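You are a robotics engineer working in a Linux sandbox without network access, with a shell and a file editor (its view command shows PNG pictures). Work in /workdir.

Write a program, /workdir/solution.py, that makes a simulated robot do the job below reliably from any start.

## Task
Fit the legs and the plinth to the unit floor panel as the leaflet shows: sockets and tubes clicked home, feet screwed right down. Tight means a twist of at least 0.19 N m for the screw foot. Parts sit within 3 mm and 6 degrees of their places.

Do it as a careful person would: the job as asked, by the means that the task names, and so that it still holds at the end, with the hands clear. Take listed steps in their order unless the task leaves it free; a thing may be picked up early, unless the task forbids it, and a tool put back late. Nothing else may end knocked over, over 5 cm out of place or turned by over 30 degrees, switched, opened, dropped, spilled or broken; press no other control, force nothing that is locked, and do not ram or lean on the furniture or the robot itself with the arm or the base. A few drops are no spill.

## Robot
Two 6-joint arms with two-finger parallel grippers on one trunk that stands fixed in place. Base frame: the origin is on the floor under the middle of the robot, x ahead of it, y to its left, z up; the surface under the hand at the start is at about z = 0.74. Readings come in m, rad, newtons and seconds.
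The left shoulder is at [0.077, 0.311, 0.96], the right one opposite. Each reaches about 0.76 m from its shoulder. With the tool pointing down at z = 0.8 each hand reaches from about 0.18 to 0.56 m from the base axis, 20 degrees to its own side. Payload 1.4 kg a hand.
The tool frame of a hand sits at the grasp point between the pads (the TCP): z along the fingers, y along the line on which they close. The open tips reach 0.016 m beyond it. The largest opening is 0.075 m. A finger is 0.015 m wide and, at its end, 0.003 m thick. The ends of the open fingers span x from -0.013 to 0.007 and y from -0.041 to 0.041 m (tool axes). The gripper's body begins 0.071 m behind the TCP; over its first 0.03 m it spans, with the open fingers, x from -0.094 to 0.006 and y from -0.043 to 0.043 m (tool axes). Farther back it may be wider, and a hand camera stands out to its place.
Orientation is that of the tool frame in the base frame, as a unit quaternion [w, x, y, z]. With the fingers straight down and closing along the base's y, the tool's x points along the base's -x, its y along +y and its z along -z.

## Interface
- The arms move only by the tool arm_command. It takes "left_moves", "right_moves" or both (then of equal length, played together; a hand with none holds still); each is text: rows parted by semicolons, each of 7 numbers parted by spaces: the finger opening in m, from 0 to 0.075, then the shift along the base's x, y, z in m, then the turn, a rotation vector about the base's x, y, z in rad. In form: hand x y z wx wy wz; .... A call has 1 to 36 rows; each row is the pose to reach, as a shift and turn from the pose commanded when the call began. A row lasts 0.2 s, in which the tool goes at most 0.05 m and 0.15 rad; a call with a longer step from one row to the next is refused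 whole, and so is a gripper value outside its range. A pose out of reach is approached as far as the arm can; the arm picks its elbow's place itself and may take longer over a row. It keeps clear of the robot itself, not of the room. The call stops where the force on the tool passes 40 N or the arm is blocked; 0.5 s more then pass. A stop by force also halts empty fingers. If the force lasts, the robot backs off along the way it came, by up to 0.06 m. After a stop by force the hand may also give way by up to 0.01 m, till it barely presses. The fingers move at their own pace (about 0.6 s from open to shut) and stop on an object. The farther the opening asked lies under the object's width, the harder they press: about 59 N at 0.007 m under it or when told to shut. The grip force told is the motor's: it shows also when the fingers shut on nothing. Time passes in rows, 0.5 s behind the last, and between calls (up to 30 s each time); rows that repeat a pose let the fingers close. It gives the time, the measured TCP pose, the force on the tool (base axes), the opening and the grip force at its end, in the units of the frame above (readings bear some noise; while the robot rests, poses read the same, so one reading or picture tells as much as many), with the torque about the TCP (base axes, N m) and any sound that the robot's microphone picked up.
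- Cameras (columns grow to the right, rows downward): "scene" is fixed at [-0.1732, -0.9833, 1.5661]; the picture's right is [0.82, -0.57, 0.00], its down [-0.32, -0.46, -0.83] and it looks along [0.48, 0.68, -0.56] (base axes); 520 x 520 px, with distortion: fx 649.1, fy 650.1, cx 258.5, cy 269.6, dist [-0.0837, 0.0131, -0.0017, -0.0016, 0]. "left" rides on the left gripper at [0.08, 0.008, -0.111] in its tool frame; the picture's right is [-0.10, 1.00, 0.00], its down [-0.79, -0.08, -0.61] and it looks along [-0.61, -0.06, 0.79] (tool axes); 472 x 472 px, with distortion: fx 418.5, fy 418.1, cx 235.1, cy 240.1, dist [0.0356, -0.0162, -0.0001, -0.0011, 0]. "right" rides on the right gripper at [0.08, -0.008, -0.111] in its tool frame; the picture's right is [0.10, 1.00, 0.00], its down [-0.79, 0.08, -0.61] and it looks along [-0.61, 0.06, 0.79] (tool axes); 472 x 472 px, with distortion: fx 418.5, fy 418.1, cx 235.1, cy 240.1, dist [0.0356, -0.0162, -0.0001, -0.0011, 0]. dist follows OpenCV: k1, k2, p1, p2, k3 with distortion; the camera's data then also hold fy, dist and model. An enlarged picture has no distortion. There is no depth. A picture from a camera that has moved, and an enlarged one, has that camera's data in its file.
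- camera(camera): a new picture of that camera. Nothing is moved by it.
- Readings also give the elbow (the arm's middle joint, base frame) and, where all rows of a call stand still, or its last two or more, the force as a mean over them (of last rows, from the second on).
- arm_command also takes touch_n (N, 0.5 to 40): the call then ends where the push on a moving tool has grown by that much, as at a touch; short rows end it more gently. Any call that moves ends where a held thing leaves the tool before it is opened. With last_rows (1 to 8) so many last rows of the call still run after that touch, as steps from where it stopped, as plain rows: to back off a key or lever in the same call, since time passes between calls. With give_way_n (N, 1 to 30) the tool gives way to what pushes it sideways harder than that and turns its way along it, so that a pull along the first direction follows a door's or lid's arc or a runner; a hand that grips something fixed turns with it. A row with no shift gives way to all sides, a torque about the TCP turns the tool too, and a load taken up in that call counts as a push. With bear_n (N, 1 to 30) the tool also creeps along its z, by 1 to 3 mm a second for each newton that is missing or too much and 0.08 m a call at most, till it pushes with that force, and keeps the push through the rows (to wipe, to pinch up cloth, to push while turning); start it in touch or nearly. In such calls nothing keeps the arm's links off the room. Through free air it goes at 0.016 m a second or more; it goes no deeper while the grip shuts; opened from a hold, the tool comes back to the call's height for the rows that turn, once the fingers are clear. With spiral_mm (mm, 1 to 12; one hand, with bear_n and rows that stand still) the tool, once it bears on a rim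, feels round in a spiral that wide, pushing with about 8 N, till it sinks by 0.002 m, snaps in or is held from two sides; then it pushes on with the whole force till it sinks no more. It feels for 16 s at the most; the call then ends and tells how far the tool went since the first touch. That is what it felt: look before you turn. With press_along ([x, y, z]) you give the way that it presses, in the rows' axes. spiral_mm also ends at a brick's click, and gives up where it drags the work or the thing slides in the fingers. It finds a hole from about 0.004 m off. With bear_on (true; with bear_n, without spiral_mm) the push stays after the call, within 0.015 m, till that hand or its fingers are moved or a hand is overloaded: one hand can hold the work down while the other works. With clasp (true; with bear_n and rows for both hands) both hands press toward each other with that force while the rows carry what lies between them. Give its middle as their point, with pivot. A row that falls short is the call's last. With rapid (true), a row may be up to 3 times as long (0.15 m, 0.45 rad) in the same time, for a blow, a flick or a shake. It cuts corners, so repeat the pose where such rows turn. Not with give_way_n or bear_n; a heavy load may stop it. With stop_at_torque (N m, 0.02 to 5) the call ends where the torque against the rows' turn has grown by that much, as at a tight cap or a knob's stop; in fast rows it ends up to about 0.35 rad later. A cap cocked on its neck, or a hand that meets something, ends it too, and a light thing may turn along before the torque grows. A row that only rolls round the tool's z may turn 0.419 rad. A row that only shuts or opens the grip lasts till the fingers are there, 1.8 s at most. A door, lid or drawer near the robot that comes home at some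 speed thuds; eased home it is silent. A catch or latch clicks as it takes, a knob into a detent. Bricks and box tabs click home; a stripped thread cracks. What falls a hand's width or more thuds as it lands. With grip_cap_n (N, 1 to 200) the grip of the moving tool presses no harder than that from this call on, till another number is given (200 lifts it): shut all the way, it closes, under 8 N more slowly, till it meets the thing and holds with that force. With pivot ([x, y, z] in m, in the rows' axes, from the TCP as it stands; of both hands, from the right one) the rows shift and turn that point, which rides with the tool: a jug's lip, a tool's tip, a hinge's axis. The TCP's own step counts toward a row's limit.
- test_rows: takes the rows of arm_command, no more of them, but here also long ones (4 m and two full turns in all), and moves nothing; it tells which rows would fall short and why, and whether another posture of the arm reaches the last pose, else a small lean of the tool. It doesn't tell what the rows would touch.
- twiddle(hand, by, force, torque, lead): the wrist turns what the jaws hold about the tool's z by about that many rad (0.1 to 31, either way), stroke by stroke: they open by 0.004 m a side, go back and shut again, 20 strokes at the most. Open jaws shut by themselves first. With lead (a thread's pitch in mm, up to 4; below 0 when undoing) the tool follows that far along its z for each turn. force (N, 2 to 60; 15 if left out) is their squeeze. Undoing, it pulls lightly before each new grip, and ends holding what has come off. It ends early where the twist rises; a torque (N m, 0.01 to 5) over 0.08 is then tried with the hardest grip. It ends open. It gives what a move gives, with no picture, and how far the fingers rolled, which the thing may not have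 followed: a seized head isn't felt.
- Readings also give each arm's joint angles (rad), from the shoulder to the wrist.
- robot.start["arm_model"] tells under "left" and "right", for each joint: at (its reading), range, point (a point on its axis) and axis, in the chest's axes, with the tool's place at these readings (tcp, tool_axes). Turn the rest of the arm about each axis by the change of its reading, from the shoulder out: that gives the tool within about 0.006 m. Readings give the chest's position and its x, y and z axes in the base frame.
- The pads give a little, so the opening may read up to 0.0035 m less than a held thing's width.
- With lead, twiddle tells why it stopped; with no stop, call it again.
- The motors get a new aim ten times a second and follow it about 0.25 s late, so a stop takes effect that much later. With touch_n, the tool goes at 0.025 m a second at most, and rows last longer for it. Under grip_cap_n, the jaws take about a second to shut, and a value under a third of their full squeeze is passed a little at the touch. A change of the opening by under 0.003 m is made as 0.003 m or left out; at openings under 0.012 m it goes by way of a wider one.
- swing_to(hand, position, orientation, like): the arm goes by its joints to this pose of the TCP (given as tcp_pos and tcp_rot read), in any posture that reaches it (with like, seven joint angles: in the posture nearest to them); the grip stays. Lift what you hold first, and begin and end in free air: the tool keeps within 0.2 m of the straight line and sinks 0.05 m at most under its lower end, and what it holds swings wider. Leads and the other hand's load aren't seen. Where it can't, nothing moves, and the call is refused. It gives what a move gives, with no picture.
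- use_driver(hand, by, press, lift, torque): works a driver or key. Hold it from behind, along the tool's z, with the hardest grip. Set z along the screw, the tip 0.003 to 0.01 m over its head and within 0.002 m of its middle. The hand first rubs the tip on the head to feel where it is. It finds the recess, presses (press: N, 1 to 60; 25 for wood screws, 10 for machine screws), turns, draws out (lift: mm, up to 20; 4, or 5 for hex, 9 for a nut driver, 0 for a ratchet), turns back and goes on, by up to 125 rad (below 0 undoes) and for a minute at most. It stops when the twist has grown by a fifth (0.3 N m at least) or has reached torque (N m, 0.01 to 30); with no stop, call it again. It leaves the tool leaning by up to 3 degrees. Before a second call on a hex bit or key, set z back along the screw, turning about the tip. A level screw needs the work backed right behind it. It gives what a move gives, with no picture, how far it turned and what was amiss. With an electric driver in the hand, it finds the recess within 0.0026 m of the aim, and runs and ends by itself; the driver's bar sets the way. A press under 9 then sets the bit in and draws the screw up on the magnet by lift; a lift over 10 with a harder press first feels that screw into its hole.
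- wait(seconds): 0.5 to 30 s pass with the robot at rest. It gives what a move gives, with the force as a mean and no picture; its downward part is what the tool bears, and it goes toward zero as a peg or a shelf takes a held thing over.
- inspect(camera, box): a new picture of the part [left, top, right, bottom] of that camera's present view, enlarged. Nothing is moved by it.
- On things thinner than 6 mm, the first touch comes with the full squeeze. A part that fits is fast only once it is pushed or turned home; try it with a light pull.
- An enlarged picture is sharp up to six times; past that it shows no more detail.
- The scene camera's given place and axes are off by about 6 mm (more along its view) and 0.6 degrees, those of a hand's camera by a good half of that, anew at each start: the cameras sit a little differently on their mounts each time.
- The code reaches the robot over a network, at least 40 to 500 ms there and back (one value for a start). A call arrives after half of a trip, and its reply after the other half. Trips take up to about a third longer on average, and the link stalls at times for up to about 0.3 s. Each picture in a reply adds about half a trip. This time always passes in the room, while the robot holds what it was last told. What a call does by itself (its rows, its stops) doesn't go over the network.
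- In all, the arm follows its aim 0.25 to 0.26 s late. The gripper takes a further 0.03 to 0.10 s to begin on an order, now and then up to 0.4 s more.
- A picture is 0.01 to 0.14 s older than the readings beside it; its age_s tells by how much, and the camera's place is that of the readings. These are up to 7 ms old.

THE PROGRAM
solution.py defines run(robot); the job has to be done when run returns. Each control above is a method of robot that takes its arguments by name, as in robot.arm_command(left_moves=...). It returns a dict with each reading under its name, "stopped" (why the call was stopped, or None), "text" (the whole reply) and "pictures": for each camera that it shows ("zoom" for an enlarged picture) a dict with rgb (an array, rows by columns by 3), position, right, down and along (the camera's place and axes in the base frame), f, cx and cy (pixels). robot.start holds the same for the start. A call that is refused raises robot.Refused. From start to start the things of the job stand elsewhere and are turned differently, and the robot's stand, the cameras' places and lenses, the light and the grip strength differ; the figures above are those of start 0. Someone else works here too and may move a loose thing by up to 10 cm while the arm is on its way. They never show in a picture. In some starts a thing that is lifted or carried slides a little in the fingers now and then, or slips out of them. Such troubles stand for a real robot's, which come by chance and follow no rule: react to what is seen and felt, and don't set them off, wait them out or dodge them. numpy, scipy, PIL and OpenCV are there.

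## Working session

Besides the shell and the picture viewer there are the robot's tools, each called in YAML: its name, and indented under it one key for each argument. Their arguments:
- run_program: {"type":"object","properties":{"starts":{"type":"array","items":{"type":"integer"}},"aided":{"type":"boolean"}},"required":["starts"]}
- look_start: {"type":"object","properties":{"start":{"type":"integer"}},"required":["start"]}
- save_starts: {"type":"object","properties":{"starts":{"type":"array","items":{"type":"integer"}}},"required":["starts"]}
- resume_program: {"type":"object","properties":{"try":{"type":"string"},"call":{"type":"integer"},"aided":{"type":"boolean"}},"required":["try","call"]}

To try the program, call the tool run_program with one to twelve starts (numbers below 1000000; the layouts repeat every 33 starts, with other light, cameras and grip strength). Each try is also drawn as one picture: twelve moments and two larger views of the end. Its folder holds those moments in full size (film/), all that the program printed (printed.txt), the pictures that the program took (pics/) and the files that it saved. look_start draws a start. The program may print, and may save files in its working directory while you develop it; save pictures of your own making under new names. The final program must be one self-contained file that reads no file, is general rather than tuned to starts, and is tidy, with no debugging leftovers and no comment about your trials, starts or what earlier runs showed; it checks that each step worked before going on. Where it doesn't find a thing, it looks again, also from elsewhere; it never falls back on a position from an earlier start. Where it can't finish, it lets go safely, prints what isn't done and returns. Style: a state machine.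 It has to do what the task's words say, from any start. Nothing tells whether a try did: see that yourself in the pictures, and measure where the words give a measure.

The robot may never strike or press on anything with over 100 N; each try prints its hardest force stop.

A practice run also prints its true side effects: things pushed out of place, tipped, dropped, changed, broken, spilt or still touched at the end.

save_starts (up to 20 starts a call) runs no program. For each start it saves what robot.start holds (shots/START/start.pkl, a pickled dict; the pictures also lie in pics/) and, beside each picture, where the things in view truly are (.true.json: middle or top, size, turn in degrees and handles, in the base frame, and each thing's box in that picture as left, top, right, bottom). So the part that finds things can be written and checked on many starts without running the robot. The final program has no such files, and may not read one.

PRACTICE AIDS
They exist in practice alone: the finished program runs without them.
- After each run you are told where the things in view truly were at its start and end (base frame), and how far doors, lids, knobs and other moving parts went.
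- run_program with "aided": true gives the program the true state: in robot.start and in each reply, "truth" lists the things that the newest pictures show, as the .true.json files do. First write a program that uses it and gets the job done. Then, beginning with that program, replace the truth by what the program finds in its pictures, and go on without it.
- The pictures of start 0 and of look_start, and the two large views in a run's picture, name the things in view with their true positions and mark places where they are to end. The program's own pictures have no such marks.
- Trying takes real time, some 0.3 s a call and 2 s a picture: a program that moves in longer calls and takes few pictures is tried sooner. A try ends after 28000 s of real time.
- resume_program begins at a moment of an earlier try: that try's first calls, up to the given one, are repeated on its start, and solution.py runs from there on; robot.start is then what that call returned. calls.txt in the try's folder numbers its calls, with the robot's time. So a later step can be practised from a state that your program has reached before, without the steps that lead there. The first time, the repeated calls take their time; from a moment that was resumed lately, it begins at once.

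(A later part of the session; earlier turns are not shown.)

```bash
cd /workdir; wc -l src/*; cat src/80_plinth*
```

```text
    21 src/00_head.py
    93 src/10_geometry.py
   200 src/20_arm.py
    87 src/30_things.py
   290 src/40_vision.py
   194 src/45_finding.py
   141 src/50_planner.py
   190 src/55_grips.py
   201 src/60_rig.py
    90 src/65_calibration.py
   142 src/70_handling.py
   189 src/72_fitting.py
    92 src/75_screwing.py
   550 src/80_plinth.py
   236 src/90_job.py
  2716 total
# ---------------------------------------------------------------- hanging the plinth

PINS = np.array([(-0.105, -0.0095, 0.0263), (0.105, -0.0095, 0.0263)])
PIN_DEPTH = 0.0137
PLINTH_WEIGHT = 3.5
PINCH, ASKEW, TOO_ASKEW = 12, 38 * DEG, 47 * DEG
SNUG = 0.007
CLIP_LEEWAY = 36 * DEG
PLINTH_SKIN = np.column_stack(grid(np.linspace(-0.15, 0.15, 31), (0, 0.016), (0.003, 0.03, 0.06, 0.12)))
EYE = np.array([(0, 0.037, 0.016)])
LEG = Kind("leg", "black", SOCKET.pieces[1:] + [Drum(16, 40, 116), Drum(27.2, 115.3, 128.8, foot=(0.2, 0.2), crown=(7, 1.6))])


def sight_plinth(rig, view, start, pivot, held=False):
    """The Fit of the plinth from among starts around a pose. One that is held is also sought where it may have slid to."""
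    shifts = np.column_stack(grid((0, -0.01, 0.01), (0, -0.004, 0.004, -0.008, 0.008), (0, -0.005, 0.005)))
    others = [leg for leg in rig.fitted() if norm(leg.middle - origin(view.pose)) < norm(pivot - origin(view.pose)) + 0.2]
    fits = [Fit([view], PLINTH, start @ shift(*by), [0.004] * 3 + [0.015] * 3, (8, 5, 3, 2), others, pivot) for by in shifts]
    fit = max(fits, key=lambda fit: fit.matched - (norm(between(start, fit.pose)[:3]) / 0.004) ** 2)
    if held and fit.share < 0.55:
        slid = max((Fit([view], PLINTH, twisted(start @ shift(x, 0, z), np.r_[[0] * 5, turn], pivot), [0.006] * 3 + [0.04] * 3,
                        (20, 12, 8, 5, 3, 2), others, pivot)
                    for x, z, turn in zip(*grid((-0.01, 0, 0.01), np.arange(-0.048, 0.001, 0.012), (-0.08, 0, 0.08)))),
                   key=lambda fit: fit.matched)
        say("  slid?", (between(start, slid.pose) * 1e3).round(0), slid.matched, round(slid.share, 2), "near", fit.matched, round(fit.share, 2))  # dev
        fit = slid if slid.share > 0.55 and slid.matched > fit.matched + 20 else fit
    say("  board", view.arm.name, (between(start, fit.pose) * 1e3).round(0), fit.matched, round(fit.share, 2))  # dev
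    keep("board" + view.arm.name[0], view, [Thing(PLINTH, fit.pose)])  # dev
    return fit


def sight_leg(rig, views, hole):
    """The Fit of the leg at that hole."""
    base, clip = rig.seat(SOCKET, hole), rig.fitted(CLIP, hole)[0]
    others = [part for part in rig.fitted() if part.seat[1] != hole and part.seat[1] > 1] + [clip]
    leg = best_fit(views, LEG, base, [0.003, 0.003, 0.002, 0.008, 0.008, 0], others, place(clip.pose, EYE)[0])
    say("  leg", hole, (between(base, leg.pose) * 1e3).round(1), leg.matched, round(leg.share, 2))  # dev
    keep(f"leg{hole}", views[0], [Thing(LEG, leg.pose)])  # dev
    return leg


def peer_at_clip(rig, hole, facing=np.zeros(3)):
    """A close picture of the clip at that hole."""
    around = np.column_stack(grid((-0.012, 0.012), (0.03, 0.042), (0.005, 0.02, 0.035)))
    points = place(rig.seat(CLIP, hole), np.vstack([around, [(0, 0, 0.115), (0, -0.035, -0.02)]]))
    return rig.peer(points, (0.2, 0.3), facing)


def turn_of(rig, clip):
    return heading(inverse(rig.seat(*clip.seat)) @ clip.pose)


def eye_offsets(rig):
    """How far each clip's eye is off its place, along the panel's axes."""
    return np.array([place(spin("z", turn_of(rig, rig.fitted(CLIP, hole)[0])), EYE)[0] for hole in (0, 1)]) - EYE


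def worst_turn(rig):
    """The turn of the clip that is farther off its place."""
    return max((turn_of(rig, clip) for clip in rig.fitted(CLIP)), key=abs)


def sight_clip(rig, clip):
    """Takes the clip's turn on its tube from a close look. What is unclear or unexpected is looked at from other sides too."""
    hole, facing, votes = clip.seat[1], np.zeros(3), np.zeros(60)
    others = rig.fitted(TUBE) + rig.fitted(FOOT) + [Thing(BRACKETS, plinth.pose) for plinth in rig.loose(PLINTH)]
    for convincing in (60, 42, 30):
        view = peer_at_clip(rig, hole, facing)
        facing = axis_of(spin("z", 140 * DEG) @ view.pose, "z") * (1, 1, 0)
        views = [view, rig.look(view.arm, clip.middle, 0.11)]
        leg = sight_leg(rig, views, hole)
        if leg.share < 0.35:
            continue
        ring = leg.pose @ inverse(rig.seat(SOCKET, hole)) @ clip.pose
        fits = [Fit(views[1:], CLIP, ring @ spin("z", turn * DEG), [0.0005] * 3 + [0, 0, 0.05], (10, 6, 3, 2), others,
                    origin(ring)) for turn in range(0, 360, 6)]
        matched = np.array([fit.matched + 4 * (fit is fits[0]) for fit in fits])
        votes += matched - np.median(matched)
        turn = heading(inverse(ring) @ fits[np.argmax(votes)].pose)
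        say("  clip", hole, round((turn_of(rig, clip) + turn) / DEG, 1), votes.max(), votes[0], np.median(matched))  # dev
        keep(f"clip{hole}", views[1], [Thing(CLIP, fits[np.argmax(votes)].pose)])  # dev
        if votes.max() > (12 if abs(turn) < 12 * DEG else convincing):
            clip.pose = clip.pose @ spin("z", turn)
            verdict(rig, view.arm, clip)  # dev
            return
    if not votes.any():
        raise Setback("the legs are not where they were")


def blocks_clips(rig, plinth):
    """Whether the plinth stands where the eyes go as the clips are turned to their places."""
    eyes = [place(rig.seat(*clip.seat) @ spin("z", np.linspace(0, turn_of(rig, clip), 12)), EYE)[:, 0] for clip in rig.fitted(CLIP)]
    return room_around(np.vstack(eyes), 0.008, [Thing(BRACKETS, plinth.pose)]) < 0.004


def parking(rig):
    """A pose beside the plinth's seat, at which its pins are clear of the clips' way back."""
    return rig.seat(PLINTH, 0) @ shift(np.copysign(0.027, worst_turn(rig)))


def turn_clip(rig, clip):
    """Reaches down past the foot and turns the clip toward its place, as far as one grip allows. Returns the arm used."""
    rises, hole, turn = (LIFT, 0.06, 0.1), clip.seat[1], turn_of(rig, clip)
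    for (tilt, opening), most in itertools.product(((59, 0.068), (56, 0.064), (54, 0.06)), np.array([70, 50, 35, 22, 12]) * DEG):
        grips = spin("z", np.arange(0, 360, 3) * DEG) @ across(0.017, [tilt], 0.042)[0] @ shift(z=-0.002)
        by = np.clip(-turn, -most, most)
        poses = clip.pose @ spin("z", np.linspace(0, by, 6))
        checks = list(itertools.product(poses[[0, -1]], rises)) + [(pose, 0.0) for pose in poses[1:-1]]
        costs = np.array([sum(effort(arm, pose @ grips, rise, rig.obstacles(clip) + [Thing(CLIP, pose)], opening, spare=0.6)
                              for pose, rise in checks) for arm in rig.arms])
        if np.isfinite(costs).any():
            break
    else:
        raise Setback("the clip cannot be reached")
    hand, best = np.unravel_index(np.argmin(costs), costs.shape)
    arm, grip = rig.arms[hand], grips[best]
    say("  TURN CLIP", hole, arm.name, round(by / DEG), "of", round(turn / DEG), opening, tilt, round(costs.min()))  # dev
    arm.opening = opening
    rig.travel(arm, arm.solve(way_out(clip.pose @ grip, rises[-1])[1])[0])
    leg, top = sight_leg(rig, [rig.look(arm)], hole), shift(z=0.12)
    if leg.share > 0.35:
        rig.place_panel(moved(rig.panel.pose, origin(leg.pose @ top) - origin(rig.seat(SOCKET, hole) @ top)))
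    reach_for(rig, arm, clip.pose @ grip)
    rig.set_jaws({arm: 0.0}, GENTLE)
    say("  shut", round(arm.width, 4), (between(clip.pose @ grip, arm.tool) * 1e3).round(1), arm.force)  # dev
    if abs(arm.width - 0.0415) < 0.004:
        clip.pose = clip.pose @ spin("z", swivel(rig, arm, clip, grip, 0.0, by, 4 * DEG)[0])
    let_go(rig, arm, opening, rises[-1])
    return arm


def look_at_plinth(rig, plinth):
    """Takes the plinth's pose from a wide view."""
    points = place(plinth.pose, np.column_stack(grid(np.linspace(-0.16, 0.16, 7), (-0.02,), (0.01, 0.06, 0.13))))
    relocate(rig, rig.peer(points, (0.3, 0.42), axis_of(plinth.pose, "y")), plinth)


def pin_miss(rig, view, hole, plinth):
    """How far the pin at that hole is off its place, along the panel's axes, if the plinth stands on the panel; or None."""
    views = [view, rig.look(view.arm, place(rig.seat(PLINTH, 0), PINS * (1.1, 3, 2.4))[hole], 0.15)]
    leg = sight_leg(rig, views, hole)
    seat = leg.pose @ shift(*-HOLES[hole]) @ PLINTH_SEAT
    start = seat @ shift(*place(inverse(rig.seat(PLINTH, 0)), origin(plinth.pose)[None])[0] * (1, 1, 0))
    board = best_fit(views, PLINTH, start, [0.002, 0.002, 0, 0.006, 0.006, 0.006], rig.fitted(), place(start, PINS)[hole])
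    miss = (place(inverse(seat) @ board.pose, PINS) - PINS)[hole]
    say("  pin", hole, view.arm.name, (miss * 1e3).round(1), (between(seat, board.pose)[3:] / DEG).round(1), board.matched, round(board.share, 2))  # dev
    keep(f"pin{hole}", views[1], [Thing(PLINTH, board.pose), Thing(LEG, leg.pose)])  # dev
    verdict(rig, view.arm, Thing(PLINTH, rig.seat(PLINTH, 0)))  # dev
    return miss if leg.share > 0.28 and board.share > 0.45 else None


def sight_pin(rig, hole, plinth):
    """A close picture of the leg at that hole with the plinth's end behind it, and the pin's miss in it.

    What is unclear, or shows the pin beside its eye, is looked at from other places too.
    """
    points = np.array([(0.15, -0.003, z) for z in (0.01, 0.05, 0.09, 0.12)] + [(0.13, -0.003, 0.003), (0.12, -0.003, 0.12),
                      (0.105, -0.0465, 0.135), (0.105, -0.08, 0.005), (0.135, -0.0465, 0.005)]) * (2 * hole - 1, 1, 1)
    for aside in (0.0, 1.0, -0.5):
        facing = rig.panel.pose[:3, :3] @ (aside * (1 - 2 * hole), 1, 0)
        view = rig.peer(place(rig.seat(PLINTH, 0), points), (0.22, 0.34), facing)
        miss = pin_miss(rig, view, hole, plinth)
        if miss is not None and abs(miss[1]) < 0.0045:
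            return view, miss
    raise Setback("the plinth is not at its seat", plinth.middle)


def pinch(skew, shallower=0.0):
    """For fingers askew on an end of the plinth: how far they reach past its corner, how much of its length lies
    between them, and their width."""
    overlap = 0.021 - 0.007 * skew - shallower
    bite = (overlap + 0.016 * np.sin(skew)) / np.cos(skew)
    return overlap, bite, 0.016 * np.cos(skew) + bite * np.sin(skew)


def skew_of(grip):
    return np.arcsin(min(abs(grip[0, 1]), 0.9))


def grips_at_end(side):
    """Grips on one end of the plinth, by styles and skews, with their widths and drawbacks. Askew, a hand reaches farther."""
    heights, tilts = (column[:, None] for column in grid([0.07, 0.08, 0.09, 0.105, 0.118], np.arange(40, 90, 4) * DEG))
    skews = np.arange(0, 61, 5) * DEG + 0 * tilts
    overlap, bite, widths = pinch(skews)
    poses = (shift(side * (0.15 - bite / 2), 0.008, heights) @ spin("z", np.pi / 2 + side * (np.pi / 2 - skews))
             @ shift(overlap / 2) @ pointing(0, tilts) @ shift(0.011, 0, -0.0165))
    return poses, widths, 2.5 * skews ** 2 + 30 * np.maximum(heights - 0.105, 0)


def grips_on_top(places=(0,), drawback=2):
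    places, turns, tilts = (column[:, None] for column in grid(places, [0, np.pi], np.arange(-20, 61, 5) * DEG))
    poses = shift(places, 0.008, 0.104) @ pointing(turns, tilts) @ shift(*-PAD)
    return poses, np.full(tilts.shape, 0.016), drawback + tilts ** 2 / 2


def blindness(arm, grips):
    """The share of the nearest pin and leg that lies outside the picture of a hand with these grips."""
    points = np.array([(0.105, -0.0095, z) for z in (0.015, 0.03, 0.05)] + [(0.105, y, 0.05) for y in (-0.03, -0.05, -0.07)])
    seen = place(inverse(grips @ arm.mount), points * (-arm.side, 1, 1))
    return np.mean(np.any(np.abs(seen[..., :2]) > 0.54 * seen[..., 2:], -1), -1)


def easiest_hold(arm, family, start, way, end, things):
    """The cost of the easiest grip of a family, that grip at each pose of the way, and its width at the start.

    Where one skew does not suit both the start and the end, the hand swivels on the plinth as it goes.
    """
    poses, spans, drawbacks = family
    taking, leaving = (drawbacks + effort(arm, pose @ poses, 0.0, things + [Thing(PLINTH, pose)], spans + 0.014, 0, 0.6)
                       for pose in (start, end))
    swivels = np.abs(np.subtract.outer(*[np.arange(poses.shape[1])] * 2))
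    costs = taking[:, :, None] + (leaving + 2 * blindness(arm, poses) * swivels.any())[:, None] + 0.3 * swivels + (swivels > 0)
    for best in np.argsort(costs, None)[:min(np.isfinite(costs).sum(), 200)]:
        style, first, last = np.unravel_index(best, costs.shape)
        grips = blend(poses[style, first], poses[style, last], np.linspace(0, 1, len(way)))
        joints, room = arm.solve(way @ grips)
        if room.min() > 0.02 and clearance(arm, joints, things, spans[style, first]).min() > 0.002:
            return costs.flat[best], grips, spans[style, first]
    return np.inf, None, None


def plinth_room(poses, things):
    """How far the plinth keeps from the things at each pose."""
    return room_around(place(poses, np.vstack([PLINTH_SKIN, BRACKETS.corners[::4]])), 0, things)


def plinth_way(start, end, things):
    """Poses that lead from over one pose of the plinth to over another, as low as the things allow."""
    for height in (TABLE + 0.055, TABLE + 0.17):
        first, last = (moved(pose, (height - pose[2, 3]) * UP) for pose in (start, end))
        way = np.concatenate([first[None], glide(first, last, 0.02)])
        if plinth_room(way, [thing for thing in things if thing.kind is FOOT]).min() > 0.003:
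            break
    return way


class Carry:
    """The easiest way for one of the teams of hands to bring the plinth from one pose to another, and the doing of it.

    Teams that are named slide it; otherwise it is lifted. grips: each hand's pose on the plinth.
    trim: by how much the hands are told to go beyond, so that they get there.
    """

    def __init__(self, rig, start, end, final=False, teams=None):
        self.rig, self.goal, self.final, self.lifted, self.trim = rig, end, final, not teams, np.zeros(6)
        things = [thing for thing in rig.things if thing.kind is not PLINTH]
        self.way = end[None] if teams else plinth_way(start, end @ shift(y=0.012 * final), things)
        right, left = rig.arms
        options = [{arm: easiest_hold(arm, family, start, self.way, end, things) for arm, family in team.items()} for team in
                   teams or ({right: grips_at_end(1), left: grips_at_end(-1)}, {right: grips_on_top()}, {left: grips_on_top()})]
        costs = [sum(hold[0] for hold in option.values()) for option in options]
        self.cost, self.holds = min(costs), options[np.argmin(costs)]
        self.plinth, self.grips = None, {}

    @property
    def pose(self):
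        """Where the hands have the plinth."""
        marks = 0.03 * np.vstack([np.eye(3), -np.eye(3)])
        own, now = (place(np.array(tools), marks).reshape(-1, 3)
                    for tools in (list(self.grips.values()), [arm.tool for arm in self.grips]))
< truncated lines 278-308 >
...ge(3):
            say("  settle", (between(pose, self.pose) * 1e3).round(1), [round(arm.width, 4) for arm in self.grips])  # dev
            if norm(place(pose, PINS) - place(self.pose, PINS)).max() < within:
                break
            self.trim = np.clip(self.trim + 0.7 * between(self.pose, pose), *np.outer((-1, 1), [0.03] * 3 + [0.1] * 3))
            self.go(pose)

    def grasp(self, plinth, squeeze):
        rig, self.plinth, tools = self.rig, plinth, {}
        for arm in rig.arms:
            rig.park(arm)
        for arm, (_, grips, width) in self.holds.items():
            arm.opening, tool = min(width + 0.022, OPEN), plinth.pose @ grips[0]
            rig.travel(arm, arm.solve(way_out(tool, 0)[1])[0], alone=False)
            view = rig.look(arm)
            fit = sight_plinth(rig, view, plinth.pose, origin(tool))
            if fit.share < 0.4:
                raise Setback("the plinth is not where it was", plinth.middle)
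            tools[arm] = moved(tool, origin(fit.pose @ grips[0]) - origin(tool))
        for arm, tool in tools.items():
            rig.slide(arm, way_out(tool, 0)[1], tool, step=0.008)
            arm.push = np.zeros(6)
            rig.settle(arm, tool, 0.002)
        rig.set_jaws({arm: width * (skew_of(grips[0]) > ASKEW) for arm, (_, grips, width) in self.holds.items()}, squeeze)
        say("  shut", [(round(arm.width, 4), round(float(self.holds[arm][2]), 4), (between(tools[arm], arm.tool) * 1e3).round(0)) for arm in tools])  # dev
        self.know(plinth.pose)
        if any(not max(0.012, self.holds[arm][2] - 0.012) < arm.width < self.holds[arm][2] + 0.01 for arm in tools):
            self.let_go()
            raise Setback("the plinth was missed", plinth.middle)
        self.go(plinth.pose, bearing=0)
        say("  clasped", [(round(arm.width, 4), (between(tools[arm], arm.tool) * 1e3).round(0)) for arm in tools])  # dev
        for arm in tools:
            arm.load, arm.held_width = Thing(PLINTH, inverse(self.grips[arm])), 0.016

    def take(self, plinth):
        start = plinth.pose
        self.grasp(plinth, PINCH if len(self.holds) > 1 else FIRM)
        self.go(start)
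        verdict(self.rig, self.rig.arms[0], Thing(PLINTH, self.pose))  # dev
        self.go(moved(start, 0.015 * UP), self.way[0], step=0.006)
        for k, pose in enumerate(self.way[1:]):
            self.go(pose, step=0.008, grips={arm: grips[k + 1] @ inverse(grips[k]) @ self.grips[arm]
                                             for arm, (_, grips, _) in self.holds.items()})
            say("  carried", [round(arm.width, 4) for arm in self.grips], (between(pose, self.pose) * 1e3).round(0))  # dev
            if len(self.grips) > 1 and (abs(self.pose[2, 3] - pose[2, 3]) > 0.007 or k == len(self.way) - 2):
                self.look()

    def slide(self, plinth):
        """Draws the plinth along, bearing it without lifting it, and leaves it upright."""
        start = plinth.pose
        self.grasp(plinth, PINCH)
        self.go(moved(start, RISE * UP), moved(self.goal, RISE * UP), step=0.003)
        say("  slid", [(round(arm.width, 4), round(float(arm.opening), 4), round(skew_of(inverse(self.pose) @ arm.tool) / DEG), round(skew_of(self.grips[arm]) / DEG)) for arm in self.grips], (between(self.goal, self.pose) * 1e3).round(0))  # dev
        self.look()
        verdict(self.rig, self.rig.arms[0], Thing(PLINTH, self.pose))  # dev
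        self.leave(start[2, 3])

    def leave(self, floor):
        """Stands the plinth where it is, and lets go."""
        rest = shift(*origin(self.pose)[:2], floor) @ spin("z", heading(self.pose))
        self.go(moved(rest, -0.003 * UP), step=0.004, bearing=0)
        say("  left", (between(rest, self.pose) * 1e3).round(0))  # dev
        self.plinth.pose = rest
        self.let_go()

    def let_go(self):
        for arm in self.grips:
            arm.load, arm.push = None, np.zeros(6)
        self.rig.move({arm: arm.joints for arm in self.grips})
        self.rig.set_jaws({arm: min(max(arm.width, 0.016) + 0.016, OPEN) for arm in self.grips})
        for arm in self.grips:
            arm.push = None
            self.rig.slide(arm, way_out(arm.tool, 0)[1], step=0.008)

    def look(self):
        """Takes from a picture of each pin how the hands have the plinth. Returns the holes, views and Fits that showed it."""
        rig, start, seen = self.rig, self.pose, []
        for hole in (0, 1):
            try:
                view = rig.look(rig.arms[1 - hole]) if len(self.grips) > 1 else peer_at_clip(rig, hole)
            except Setback:
                continue
            board = sight_plinth(rig, view, start, place(start, PINS)[hole], held=True)
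            if board.share > 0.4:
                seen.append((hole, view, board))
        if seen:
            self.know(blend(seen[0][2].pose, seen[-1][2].pose, [0.5])[0])
        return seen

    def lower(self, rest):
        """Stands the plinth at a pose, by a way that keeps its pins over the clips, and lets go."""
        height = max(self.pose[2, 3], rest[2, 3] + PIN_DEPTH + HOVER)
        self.go(moved(self.pose, (height - self.pose[2, 3]) * UP), step=0.006)
        self.settle(moved(rest, (height - rest[2, 3]) * UP), 0.003)
        self.settle(moved(rest, 0.008 * UP), 0.002)
        self.go(moved(rest, -0.003 * UP), step=0.004, bearing=0)
        self.plinth.pose = moved(rest, (origin(self.pose) - origin(rest)) * (1, 1, 0))
        self.let_go()

    def sight(self):
        """Looks at both pins and legs. Returns the mouths of the eyes, as the hands' readings have them."""
        rig, seen = self.rig, self.look()
        if not seen:
            raise Setback("the plinth has shifted in the fingers", self.plinth.middle)
        eyes = np.array([place(rig.fitted(CLIP, hole)[0].pose, EYE)[0] for hole in (0, 1)])
        slopes = self.goal[:3, :3] @ np.eye(5)[[(0, 1, 2), (0, 3, 4)],]
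        normal, pull = np.diag(np.array([0.002] + [0.005] * 4) ** -2), np.zeros(5)
        for hole, view, board in seen:
            leg, ray = sight_leg(rig, [view], hole), unit(eyes[hole] - origin(view.pose))
            if leg.share > 0.35:
                miss = (place(leg.pose @ inverse(rig.seat(SOCKET, hole)), eyes) - eyes
                        - place(board.pose, PINS) + place(self.pose, PINS))[hole]
                weight = slopes[hole].T @ inverse(board.doubt + leg.doubt + np.eye(3) * 0.0004 ** 2 + np.outer(ray, ray) * 0.005 ** 2)
                normal, pull = normal + weight @ slopes[hole], pull + weight @ miss
        say("  eyes", (np.linalg.solve(normal, pull) * 1e3).round(1), (np.sqrt(np.diag(inverse(normal))) * 1e3).round(1), "pins off", (((place(self.pose, PINS) - eyes - slopes @ np.linalg.solve(normal, pull)) @ self.goal[:3, :3]) * 1e3).round(1).tolist())  # dev
        verdict(rig, seen[0][1].arm, Thing(PLINTH, rig.seat(PLINTH, 0)))  # dev
        return eyes + slopes @ np.linalg.solve(normal, pull)

    def over(self, points, offsets):
        """The upright pose that has the pins at the points, each off by so much along the panel's axes."""
        first, second = points + np.array(offsets) @ self.goal[:3, :3].T
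        along = unit(second - first)
        return (shift(*(first + second) / 2) @ spin("z", np.arctan2(along[1], along[0])) @ spin("y", -np.arcsin(along[2]))
                @ shift(*-PINS.mean(0)))

    def misses(self, eyes):
        """How far the pins' tips are off the mouths of the eyes, along the panel's axes."""
        return (place(self.pose, PINS) - eyes) @ self.goal[:3, :3]

    def swing(self, eyes, offsets, holes):
        """Turns the clips at these holes so that their eyes follow pins with these offsets, which are thereby used up."""
        before = eye_offsets(self.rig)
        for hole in holes:
            sine = np.clip((before[hole, 0] + offsets[hole, 0]) / EYE[0, 1], -0.8, 0.8)
            self.rig.fitted(CLIP, hole)[0].pose = self.rig.seat(CLIP, hole) @ spin("z", -np.arcsin(sine))
            offsets[hole, 0] = 0.0
        eyes += (eye_offsets(self.rig) - before) @ self.goal[:3, :3].T

    def draw(self, pose):
        """Takes the plinth to the pose with a pin in its eye. It goes by steps, rising in each, so that no clip is weighed down."""
        start = self.pose
        count = int(abs((origin(pose) - origin(start)) @ self.goal[:3, 0]) / 0.005)
        if count:
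            stops = [moved(pose, share * (origin(start) - origin(pose)) * (1, 1, 0)) for share in np.linspace(1, 0, count + 1)]
            self.go(*[moved(stop, rise * UP) for pair in zip(stops, stops[1:]) for stop, rise in zip(pair, (-0.002, 0.002))], step=0.002)

    def hang(self):
        """Dabs each pin on its eye until it sinks in. Returns the mouths of the eyes.

        The eye that is farther off its place comes first, and is then drawn along by its pin. The plinth draws near by
        steps, since its face would turn a clip that it brushed.
        """
        self.settle(moved(self.goal @ shift(y=0.012), (PIN_DEPTH + HOVER + 0.005) * UP), 0.003)
        eyes, offsets = self.sight(), np.zeros((2, 3))
        sunk, searches = np.zeros(2, bool), [Search(0.0018, 0.002) for _ in PINS]
        for attempt in range(10):
            lead = int(np.argmax(np.abs(eye_offsets(self.rig)[:, 0]) - sunk))
            apart = ((eyes[1] - eyes[0]) @ self.goal[:3, 0] - norm(PINS[1] - PINS[0])) * (2 * lead - 1)
            both = abs(apart) < 0.003 and not sunk.any()
            offsets[lead, :2] = searches[lead].best() - (both * apart / 2, 0)
            offsets[1 - lead, 0] = offsets[lead, 0] + apart
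            if not sunk.any():
                offsets[1 - lead, 1] = 0.0 if both else 0.004
            offsets[:, 2] = np.where(sunk, -0.008, 0.007)
            self.swing(eyes, offsets, np.flatnonzero(sunk))
            if sunk.any():
                self.draw(self.over(eyes, offsets + np.outer(~sunk, (0, 0.003, 0.002))))
            elif attempt % 2 == 0:
                self.settle(self.over(eyes, offsets + (0, 0.006, 0)), 0.003)
                eyes = self.sight()
            self.settle(self.over(eyes, offsets + np.outer(~sunk, (0, 0.003, 0))), 0.002)
            self.settle(self.over(eyes, offsets))
            offsets[:, 2] = np.where(sunk | both | (np.arange(2) == lead), -0.011, 0.003)
            self.go(self.over(eyes, offsets), step=0.004, bearing=PLINTH_WEIGHT * (1 - len(self.grips) / 4))
            misses = self.misses(eyes)
            sunk = (misses[:, 2] < -0.0055) & (offsets[:, 2] < 0) & (sunk | (norm(misses[:, :2]) < 0.008))
            say("  peck", lead, (offsets[lead, :2] * 1e3).round(1), (misses * 1e3).round(1).tolist(), sunk, round(apart * 1e3, 1))  # dev
            if sunk.all():
                return eyes
            if not sunk[lead]:
                searches[lead].misses.append(misses[lead, :2])
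            offsets = np.c_[misses[:, :2], np.where(sunk, -0.008, 0.007)]
            self.go(self.over(eyes, offsets), step=0.005)
        self.go(self.over(eyes, [(0, 0.003, HOVER)] * 2), step=0.005)
        raise Setback("the plinth's pins did not go in")

    def rock(self, pose):
        """Rocks the plinth on the panel, so that no pin stays jammed and no clip cocked."""
        for angle in (0.0, -0.05, 0.025, 0.0):
            self.go(pose @ spin("x", angle), step=0.004, bearing=0)

    def stand(self, eyes):
        """Centres the plinth by its pins, stands it on the panel and, if both pins are right in, lets go."""
        offsets = self.misses(eyes)
        offsets[:, 0] -= np.mean((0.8 * offsets + eye_offsets(self.rig))[:, 0])
        offsets[:, 2] = -0.011
        self.swing(eyes, offsets, (0, 1))
        truly(self, "dabbed")  # dev
        self.draw(self.over(eyes, offsets))
        self.go(self.over(eyes, offsets), step=0.002)
        offsets[:, 2] = -PIN_DEPTH - 0.002
        self.rock(self.over(eyes, offsets))
        say("  stood", (self.misses(eyes) * 1e3).round(1).tolist())  # dev
        if self.misses(eyes)[:, 2].max() > -0.0105 and self.misses(self.sight())[:, 2].mean() > -0.0105:
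            self.go(self.over(eyes, offsets * (1, 1, 0) + HOVER * UP), step=0.005)
            raise Setback("the plinth's pins have jammed")
        self.plinth.pose = self.goal
        self.let_go()
        truly(self, "free")  # dev


RISE = 0.003


def plan_carry(rig, plinth):
    """The first Carry toward the plinth's seat: straight there, to a rest between the legs for a new grip, or, where
    the hands would sit too askew to lift it, a little nearer along the table.

    While a clip is to be turned, the Carry leads out of its way.
    """
    final = abs(worst_turn(rig)) < CLIP_LEEWAY
    seat = rig.seat(PLINTH, 0) if final else parking(rig)
    direct, firsts = Carry(rig, plinth.pose, seat, final), []
    if direct.cost == np.inf:
        x, y, turns = grid((-0.03, 0.03), (-0.05, 0, 0.05), np.arange(-120, -59, 15) * DEG)
        rests = rig.panel.pose @ shift(x, y) @ spin("z", turns)
        firsts = [Carry(rig, plinth.pose, rest) for rest in rests[plinth_room(moved(rests, 0.005 * UP), rig.fitted()) > 0.007]]
    elif max(skew_of(grips[0]) for _, grips, _ in direct.holds.values()) > TOO_ASKEW:
        both = dict(zip(rig.arms, (grips_at_end(1), grips_at_end(-1))))
        firsts = [Carry(rig, plinth.pose, plinth.pose @ shift(y=by) @ spin("z", turn * DEG), teams=[both])
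                  for by, turn in itertools.product((-0.03, -0.04), (-6, 0, 6))]
    ways = [(first.cost + Carry(rig, first.goal, seat, final).cost, first) for first in firsts if first.cost < np.inf]
    cost, carry = min(ways + [(direct.cost + 30, direct)], key=lambda way: way[0])
    if cost == np.inf:
        raise Setback("the plinth cannot be brought to its seat")
    return carry


def set_straight(rig, plinth):
    """Slides the hung plinth lengthwise with one hand, while the other watches an end."""
    families = (grips_on_top((-0.05, 0, 0.05), 0), grips_at_end(1), grips_at_end(-1))
    carry = Carry(rig, plinth.pose, plinth.pose, teams=[{arm: grips} for arm in rig.arms for grips in families])
    if carry.cost == np.inf:
        raise Setback("the plinth cannot be reached")
    holder, = carry.holds
    say("  STRAIGHT", describe(carry))  # dev
    carry.grasp(plinth, PINCH)
    try:
        hole = int(np.argmax(norm(place(plinth.pose, PINS) - (origin(holder.tool) + holder.base) / 2)))
        (view, miss), target = sight_pin(rig, hole, plinth), carry.pose
        for _ in range(10):
            if miss is None or abs(miss[0]) < 0.0008 or abs(miss[1]) > 0.005:
                break
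            plinth.pose = rig.seat(PLINTH, 0) @ shift(*miss)
            target = target @ shift(-np.clip(0.7 * miss[0], -0.003, 0.003))
            carry.go(target, step=0.001, bearing=0, shove=-np.sign(miss[0]))
            miss = pin_miss(rig, rig.look(view.arm), hole, plinth)
    finally:
        carry.let_go()
    truly(carry, "nudged")  # dev
```

```bash
cd /workdir; cat src/90_job*; cat dev/build.sh
```

```text
# ---------------------------------------------------------------- the job

STEPS = [(kind, hole) for kind, count in ((SOCKET, 4), (TUBE, 4), (CLIP, 2), (FOOT, 4), (PLINTH, 1)) for hole in range(count)]
CLOSING = ["finish", "release", "withdraw", "report"]
MOST_PLANS, MOST_SETBACKS, MOST_NUDGES = 16, 9, 4


class Job:
    """A state machine: each state is a method that returns the name of the next."""

    def __init__(self, robot):
        self.rig = Rig(robot)
        self.state, self.step, self.nudges = "calibrate", STEPS[0], 0
        self.move = self.dragging = self.carry = self.doubtful = None
        self.views, self.plans, self.setbacks = [], dict.fromkeys(STEPS, 0), dict.fromkeys(STEPS, 0)

    def advance(self):
        try:
            self.state = getattr(self, self.state)()
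        except (Setback, self.rig.robot.Refused, ValueError, IndexError) as setback:
            print(f"{self.state}: {setback}")
            say("SETBACK", self.state, setback, "" if isinstance(setback, Setback) else traceback.format_exc())  # dev
            if getattr(setback, "where", None) is not None:
                self.doubtful = setback.where
            self.setbacks[self.step] += 1
            if self.state in CLOSING:
                self.state = CLOSING[CLOSING.index(self.state) + 1]
            else:
                self.state = "recover" if self.setbacks[self.step] < MOST_SETBACKS else "finish"

    def undone(self):
        return [step for step in STEPS if not any(part.home for part in self.rig.fitted(*step))]

    def calibrate(self):
        rig, unseen = self.rig, [Thing(UNSEEN, shift()), Thing(UNSEEN_WALL, shift())]
        rig.things, self.views = rig.things[:1] + unseen, []
        for arm in rig.arms:
            arm.opening = 0.012
            views = rig.sweep(arm)
            rig.balance(arm.name, views)
            self.views += views
        table = Map(0.005, TABLE + 0.018)
        panel = moved(table.match(table.wood(self.views), PANEL.pieces[0].half[:2], np.arange(0, 180, 4) * DEG)[1], table.height * UP)
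        points = origin(panel) + np.column_stack(grid((-0.03, 0.02), (-0.05, 0, 0.05), [0]))
        for arm in rig.arms[::-1]:
            self.views += rig.tour(arm, varied(viewpoints(arm, points, (0.26, 0.42), rig.things, 3000, margin=0.012), 12))
        rig.panel = Thing(PANEL, calibrate(rig.arms, self.views, panel))
        rig.things = rig.obstacles(*unseen) + [rig.panel, Thing(ROOM, shift(*origin(rig.panel.pose)[:2], TABLE))]
        self.table = (origin(rig.panel.pose)[:2] + (0.07, 0), (0.27, 0.64))
        return "survey"

    def survey(self):
        rig, unseen = self.rig, Thing(UNSEEN, shift())
        area = self.table if self.doubtful is None else (self.doubtful[:2], (0.17, 0.17))
        spots = Map(0.04, TABLE + 0.018, area[0], np.array(area[1]) - 0.02).points.reshape(-1, 3)
        rig.things.append(unseen)
        try:
            views = self.views + rig.cover(spots, self.views, 4, rig.arms)
        finally:
            rig.things.remove(unseen)
        former = [thing for thing in rig.things if thing.kind.tone not in (None, "wood") and not thing.seat
                  and np.all(np.abs(thing.middle[:2] - area[0]) < np.array(area[1]) - 0.04)]
        rig.things = rig.obstacles(*former) + (find_boards(views, area, rig.panel.pose) if self.views else [])
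        wanted = {kind: sum(step[0] is kind for step in STEPS) - sum(thing.kind is kind for thing in rig.things) for kind, _ in STEPS}
        found = find_things(views, area, rig.things, wanted, former, self.doubtful)
        for tube in (thing for thing in found if thing.kind is TUBE):
            tell_ends(tube, views, [thing for thing in found if thing is not tube])
        say("survey", len(views), sum(wanted.values()) - len(found), "missing", [(thing.kind.name, round(lean_of(thing.pose) / DEG)) for thing in found])  # dev
        if KEEP and sum(wanted.values()) > len(found): dump((views, area, rig.things, wanted, found), f"survey_{SPY.n:04d}.pkl")  # dev
        rig.things += found
        self.views, self.doubtful = [], None
        return "choose"

    def choose(self):
        rig = self.rig
        if not self.undone():
            return "finish"
        self.step = kind, hole = self.undone()[0]
        self.plans[self.step] += 1
        if self.plans[self.step] > MOST_PLANS:
            return "finish"
        if rig.fitted(kind, hole):
            return "screw"
        if not rig.loose(kind):
            raise Setback(f"no {kind.name} is in sight")
        if kind is PLINTH:
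            return "check_clips"
        task = (rig.arms, rig.loose(kind), rig.seat(kind, hole), rig.panel.pose, rig.things)
        for role, drags, parts in (("source", tube_drags, rig.loose(TUBE) * (kind is TUBE)),
                                   ("cramped source", pawings, rig.loose(kind))):
            self.move = plan_move(*task, role)
            if self.move:
                break
            self.dragging = plan_drag(rig.arms, parts, rig.things, drags)
            if self.dragging:
                return "drag"
        else:
            raise Setback(f"no {kind.name} can be brought to its seat")
        say("MOVE", kind.name, hole, self.move.arm.name, self.move.part.middle.round(2), round(lean_of(self.move.part.pose) / DEG), "tilt", round(lean_of(self.move.part.pose @ self.move.grip @ spin("x", np.pi)) / DEG), "final" if self.move.final else ("rest", origin(self.move.goal).round(2), round(lean_of(self.move.goal) / DEG)), round(self.move.cost, 1))  # dev
        return "take"

    def drag(self):
        say("DRAG", self.dragging[0].name, origin(self.dragging[1]).round(3), origin(self.dragging[2]).round(3))  # dev
        drag(self.rig, *self.dragging)
        self.doubtful = origin(self.dragging[2])
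        return "survey"

    def take(self):
        if not take(self.rig, self.move):
            return "choose"
        return "insert" if self.move.final else "set_down"

    def set_down(self):
        set_down(self.rig, self.move.arm, None if self.move.final else self.move.goal)
        return "choose"

    def insert(self):
        rig, arm, (kind, hole) = self.rig, self.move.arm, self.step
        tool = best_tool(rig, arm, rig.seat(kind, hole), SEATS[kind][1] + HOVER, FUSSY)
        if tool is None:
            return "set_down"
        say("  fitting tilt", round(lean_of(tool @ spin("x", np.pi)) / DEG))  # dev
        fitting = Fitting(rig, arm, hole, tool)
        fitting.feel_in()
        fitting.send_home()
        return "choose"

    def screw(self):
        arm = screw_down(self.rig, self.rig.fitted(*self.step)[0])
        self.rig.find_panel([arm])
        verdict(self.rig, arm, self.rig.fitted(*self.step)[0])  # dev
        return "choose"

    def check_clips(self):
        rig = self.rig
        for clip in rig.fitted(CLIP):
            sight_clip(rig, clip)
        look_at_plinth(rig, rig.loose(PLINTH)[0])
        return "take_plinth" if abs(worst_turn(rig)) < CLIP_LEEWAY or blocks_clips(rig, rig.loose(PLINTH)[0]) else "turn_clip"

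    def turn_clip(self):
        arm = turn_clip(self.rig, max(self.rig.fitted(CLIP), key=lambda clip: abs(turn_of(self.rig, clip))))
        self.rig.find_panel([arm])
        return "choose"

    def take_plinth(self):
        plinth = self.rig.loose(PLINTH)[0]
        self.carry = plan_carry(self.rig, plinth)
        say("CARRY", describe(self.carry))  # dev
        if not self.carry.lifted:
            self.carry.slide(plinth)
            return "choose"
        self.carry.take(plinth)
        if self.carry.final:
            return "hang_plinth"
        self.carry.lower(self.carry.goal)
        return "choose"

    def hang_plinth(self):
        self.carry.stand(self.carry.hang())
        self.nudges = 0
        return "check_plinth"

    def check_plinth(self):
        rig, plinth = self.rig, self.carry.plinth
        misses = np.array([sight_pin(rig, hole, plinth)[1] for hole in (0, 1)])
        plinth.pose = rig.seat(PLINTH, 0) @ shift(*misses.mean(0))
        for clip in rig.fitted(CLIP):
            clip.pose = rig.seat(*clip.seat) @ spin("z", -misses[clip.seat[1], 0] / EYE[0, 1])
            sight_clip(rig, clip)
        if norm(misses - eye_offsets(rig)).max() > 0.0075 or np.abs(misses[:, 1]).max() > 0.0045 or self.nudges > MOST_NUDGES:
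            raise Setback("the plinth is not at its seat with its pins in the eyes", plinth.middle)
        if abs(misses[:, 0].mean()) > 0.0016 + 0.0002 * self.nudges:
            return "nudge_plinth"
        plinth.seat, plinth.home = self.step, True
        return "choose"

    def nudge_plinth(self):
        self.nudges += 1
        set_straight(self.rig, self.carry.plinth)
        return "check_plinth"

    def recover(self):
        rig = self.rig
        if not rig.panel:
            return "calibrate"
        holders = [arm for arm in rig.arms if arm.load]
        again = self.setbacks[self.step] % 3 > 0
        if holders and holders[0].load.kind is PLINTH:
            if again and self.carry.final and len(holders) == len(self.carry.grips):
                return "hang_plinth"
            self.empty_hands()
            return "recover"
        for arm in rig.arms:
            rig.back_off(arm)
        rig.find_panel([arm for arm in rig.arms if not arm.load])
        if holders and again and self.move.final:
            return "insert"
        self.empty_hands()
        return "choose" if holders else "survey"

    def empty_hands(self):
        for arm in self.rig.arms:
            if arm.load and arm.load.kind is PLINTH:
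                self.carry.lower(parking(self.rig) if self.carry.final else self.carry.goal)
            elif arm.load:
                set_down(self.rig, arm)

    def finish(self):
        self.empty_hands()
        return "withdraw"

    def release(self):
        for arm in self.rig.arms:
            if arm.load:
                put_down_here(self.rig, arm)
        return "withdraw"

    def withdraw(self):
        for arm in self.rig.arms:
            self.rig.back_off(arm)
        for arm in self.rig.arms:
            self.rig.park(arm)
        return "report"

    def report(self):
        names = [f"{kind.name} {hole + 1}" for kind, hole in self.undone()]
        print("not done: " + ", ".join(names) if names else "legs and plinth are fitted")
        say("END", names[:1], sum(self.setbacks.values()), "setbacks")  # dev
        return "done"


def run(robot):
    job = Job(robot)
    while job.state != "done":
        job.advance()
#!/bin/bash
# usage: build.sh final | build.sh [experiment.py ...]   (env CK=checkpoint, STOP=python expr)
cd /workdir
if [ "$1" = final ]; then python3 - <<'P'
import glob
t='\n\n'.join(open(f).read() for f in sorted(glob.glob('src/*.py')))
open('solution.py','w').write(''.join(l for l in t.splitlines(True) if not l.rstrip().endswith('# dev')))
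P
else (for f in src/*.py; do cat $f; echo; done; cat dev/harness.py; echo "CK='$CK'; STOP='''${STOP:-False}'''; KEEP=${KEEP:-True}"; for f in "$@"; do cat dev/$f; done) > solution.py; fi
python3 -m py_compile solution.py
```

```bash
cd /workdir; sed -n 225,265p src/80_plinth.py; cat dev/x53.py; cat dev/chk2.py; cat dev/brk.py; ls runs | tail -20
```

```text
def plinth_way(start, end, things):
    """Poses that lead from over one pose of the plinth to over another, as low as the things allow."""
    for height in (TABLE + 0.055, TABLE + 0.17):
        first, last = (moved(pose, (height - pose[2, 3]) * UP) for pose in (start, end))
        way = np.concatenate([first[None], glide(first, last, 0.02)])
        if plinth_room(way, [thing for thing in things if thing.kind is FOOT]).min() > 0.003:
            break
    return way


class Carry:
    """The easiest way for one of the teams of hands to bring the plinth from one pose to another, and the doing of it.

    Teams that are named slide it; otherwise it is lifted. grips: each hand's pose on the plinth.
    trim: by how much the hands are told to go beyond, so that they get there.
    """

    def __init__(self, rig, start, end, final=False, teams=None):
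        self.rig, self.goal, self.final, self.lifted, self.trim = rig, end, final, not teams, np.zeros(6)
        things = [thing for thing in rig.things if thing.kind is not PLINTH]
        self.way = end[None] if teams else plinth_way(start, end @ shift(y=0.012 * final), things)
        right, left = rig.arms
        options = [{arm: easiest_hold(arm, family, start, self.way, end, things) for arm, family in team.items()} for team in
                   teams or ({right: grips_at_end(1), left: grips_at_end(-1)}, {right: grips_on_top()}, {left: grips_on_top()})]
        costs = [sum(hold[0] for hold in option.values()) for option in options]
        self.cost, self.holds = min(costs), options[np.argmin(costs)]
        self.plinth, self.grips = None, {}

    @property
    def pose(self):
        """Where the hands have the plinth."""
        marks = 0.03 * np.vstack([np.eye(3), -np.eye(3)])
        own, now = (place(np.array(tools), marks).reshape(-1, 3)
                    for tools in (list(self.grips.values()), [arm.tool for arm in self.grips]))
        pose = shift(*now.mean(0))
        pose[:3, :3] = Rotation.align_vectors(now - now.mean(0), own - own.mean(0))[0].as_matrix()
        return pose @ shift(*-own.mean(0))

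    def know(self, pose):
# plinth carry only, with virtual legs
START = int(os.path.basename(os.getcwd()).split('start')[1]) if 'start' in os.getcwd() else -1
def body(robot):
    global SNUG, RISE
    job = Job(robot); rig = job.rig
    while job.state != 'choose': job.advance()
    k = (START // 33) % len(PARAMS); SNUG, RISE = PARAMS[k]; say('PARAMS', PARAMS[k])
    for kind, hole in STEPS[:-1]:
        t = Thing(kind, rig.seat(kind, hole)); t.seat, t.home = (kind, hole), True; rig.things.append(t)
    job.step = STEPS[-1]
    while job.state not in ('hang_plinth', 'done', 'survey'):
        if job.state == 'choose':
            look_at_plinth(rig, rig.loose(PLINTH)[0]); job.state = 'take_plinth'
            dump((job, robot.n), f'ck_{robot.n:04d}_choose.pkl')
        job.advance()
    say('RESULT', job.state)
    if job.state == 'hang_plinth':
        job.carry.settle(moved(job.carry.goal @ shift(y=0.012), (PIN_DEPTH + HOVER + 0.005) * UP), 0.003)
        job.carry.look(); verdict(rig, rig.arms[0], Thing(PLINTH, job.carry.pose))
        say('GRIPS', [(round(a.width, 4), origin(g).round(3), round(skew_of(g) / DEG)) for a, g in job.carry.grips.items()])
PARAMS = [(0.007, 0.003), (0.004, 0.003)]
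def run(robot): dev_run(robot, body)
exec(open('/workdir/dev/lib.py').read())
import time
def say(*a): pass
for d in sys.argv[1:]:
    cks=sorted(glob.glob(f'/workdir/runs/{d}/ck_*choose*')); out=[]
    for c in cks:
        job=undump(c)[0]; rig=job.rig; [a.__dict__.setdefault("failures",[]) for a in rig.arms]
        if not job.undone(): continue
        kind=job.undone()[0][0]
        if kind is PLINTH:
            try: out.append('P:'+describe(plan_carry(rig,rig.loose(PLINTH)[0])))
            except Exception as e: out.append('P:'+str(e))
        elif kind is FOOT and job.undone()[0][1]>=2 or kind is SOCKET and job.undone()[0][1]>=3:
            try:
                s=job.choose()
                if s!='screw': out.append(f'{kind.name[0]}{job.step[1]}:{s}' + (f'{job.move.cost:.0f}/{job.move.squeeze}' if s=='take' else ''))
            except Exception as e: out.append('FAIL '+str(e))
    print(d,*out,flush=True)
exec(open('/workdir/dev/lib.py').read())
def last_choose(d):
    cks=sorted(glob.glob(f'/workdir/runs/{d}/ck_*choose*'))
    for c in cks:
        job=undump(c)[0]
        if job.undone() and job.undone()[0][0] is PLINTH:
            [a.__dict__.setdefault("failures",[]) for a in job.rig.arms]; return job
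if __name__=='__main__':
  for d in sys.argv[1:]:
    rig=last_choose(d).rig; P=rig.loose(PLINTH)[0].pose; things=[t for t in rig.things if t.kind is not PLINTH]
    print(d,origin(P).round(3),round(heading(P)/DEG))
    for by in (0,0.02,0.04,0.06):
        Q=P@shift(y=-by); out=[]
        for arm in rig.arms:
            yaws,tilts=np.meshgrid(np.arange(-40,41,10),np.arange(40,90,5),indexing='ij')
            G=shift(-arm.side*0.105,-0.008,0.042)@pointing((90+yaws)*DEG,tilts*DEG)@shift(0.003,0,-0.014)
            c=effort(arm,Q@G,0.0,things,0.03,0,0.6)
            out.append({int(y):tilts[0][np.isfinite(r)].tolist()[::max(1,np.isfinite(r).sum()-1)] for y,r in zip(yaws[:,0],c) if np.isfinite(r).any()})
        cc=Carry(rig,Q,rig.seat(PLINTH,0),True)
        print('  ',by,*out,describe(cc) if cc.cost<np.inf else None,sep='\n       ')
053_start114
053_start130
053_start147
053_start15
053_start163
053_start180
053_start196
053_start31
053_start48
053_start64
053_start81
053_start97
054_start114
054_start130
054_start147
054_start163
054_start48
054_start64
054_start81
054_start97
```

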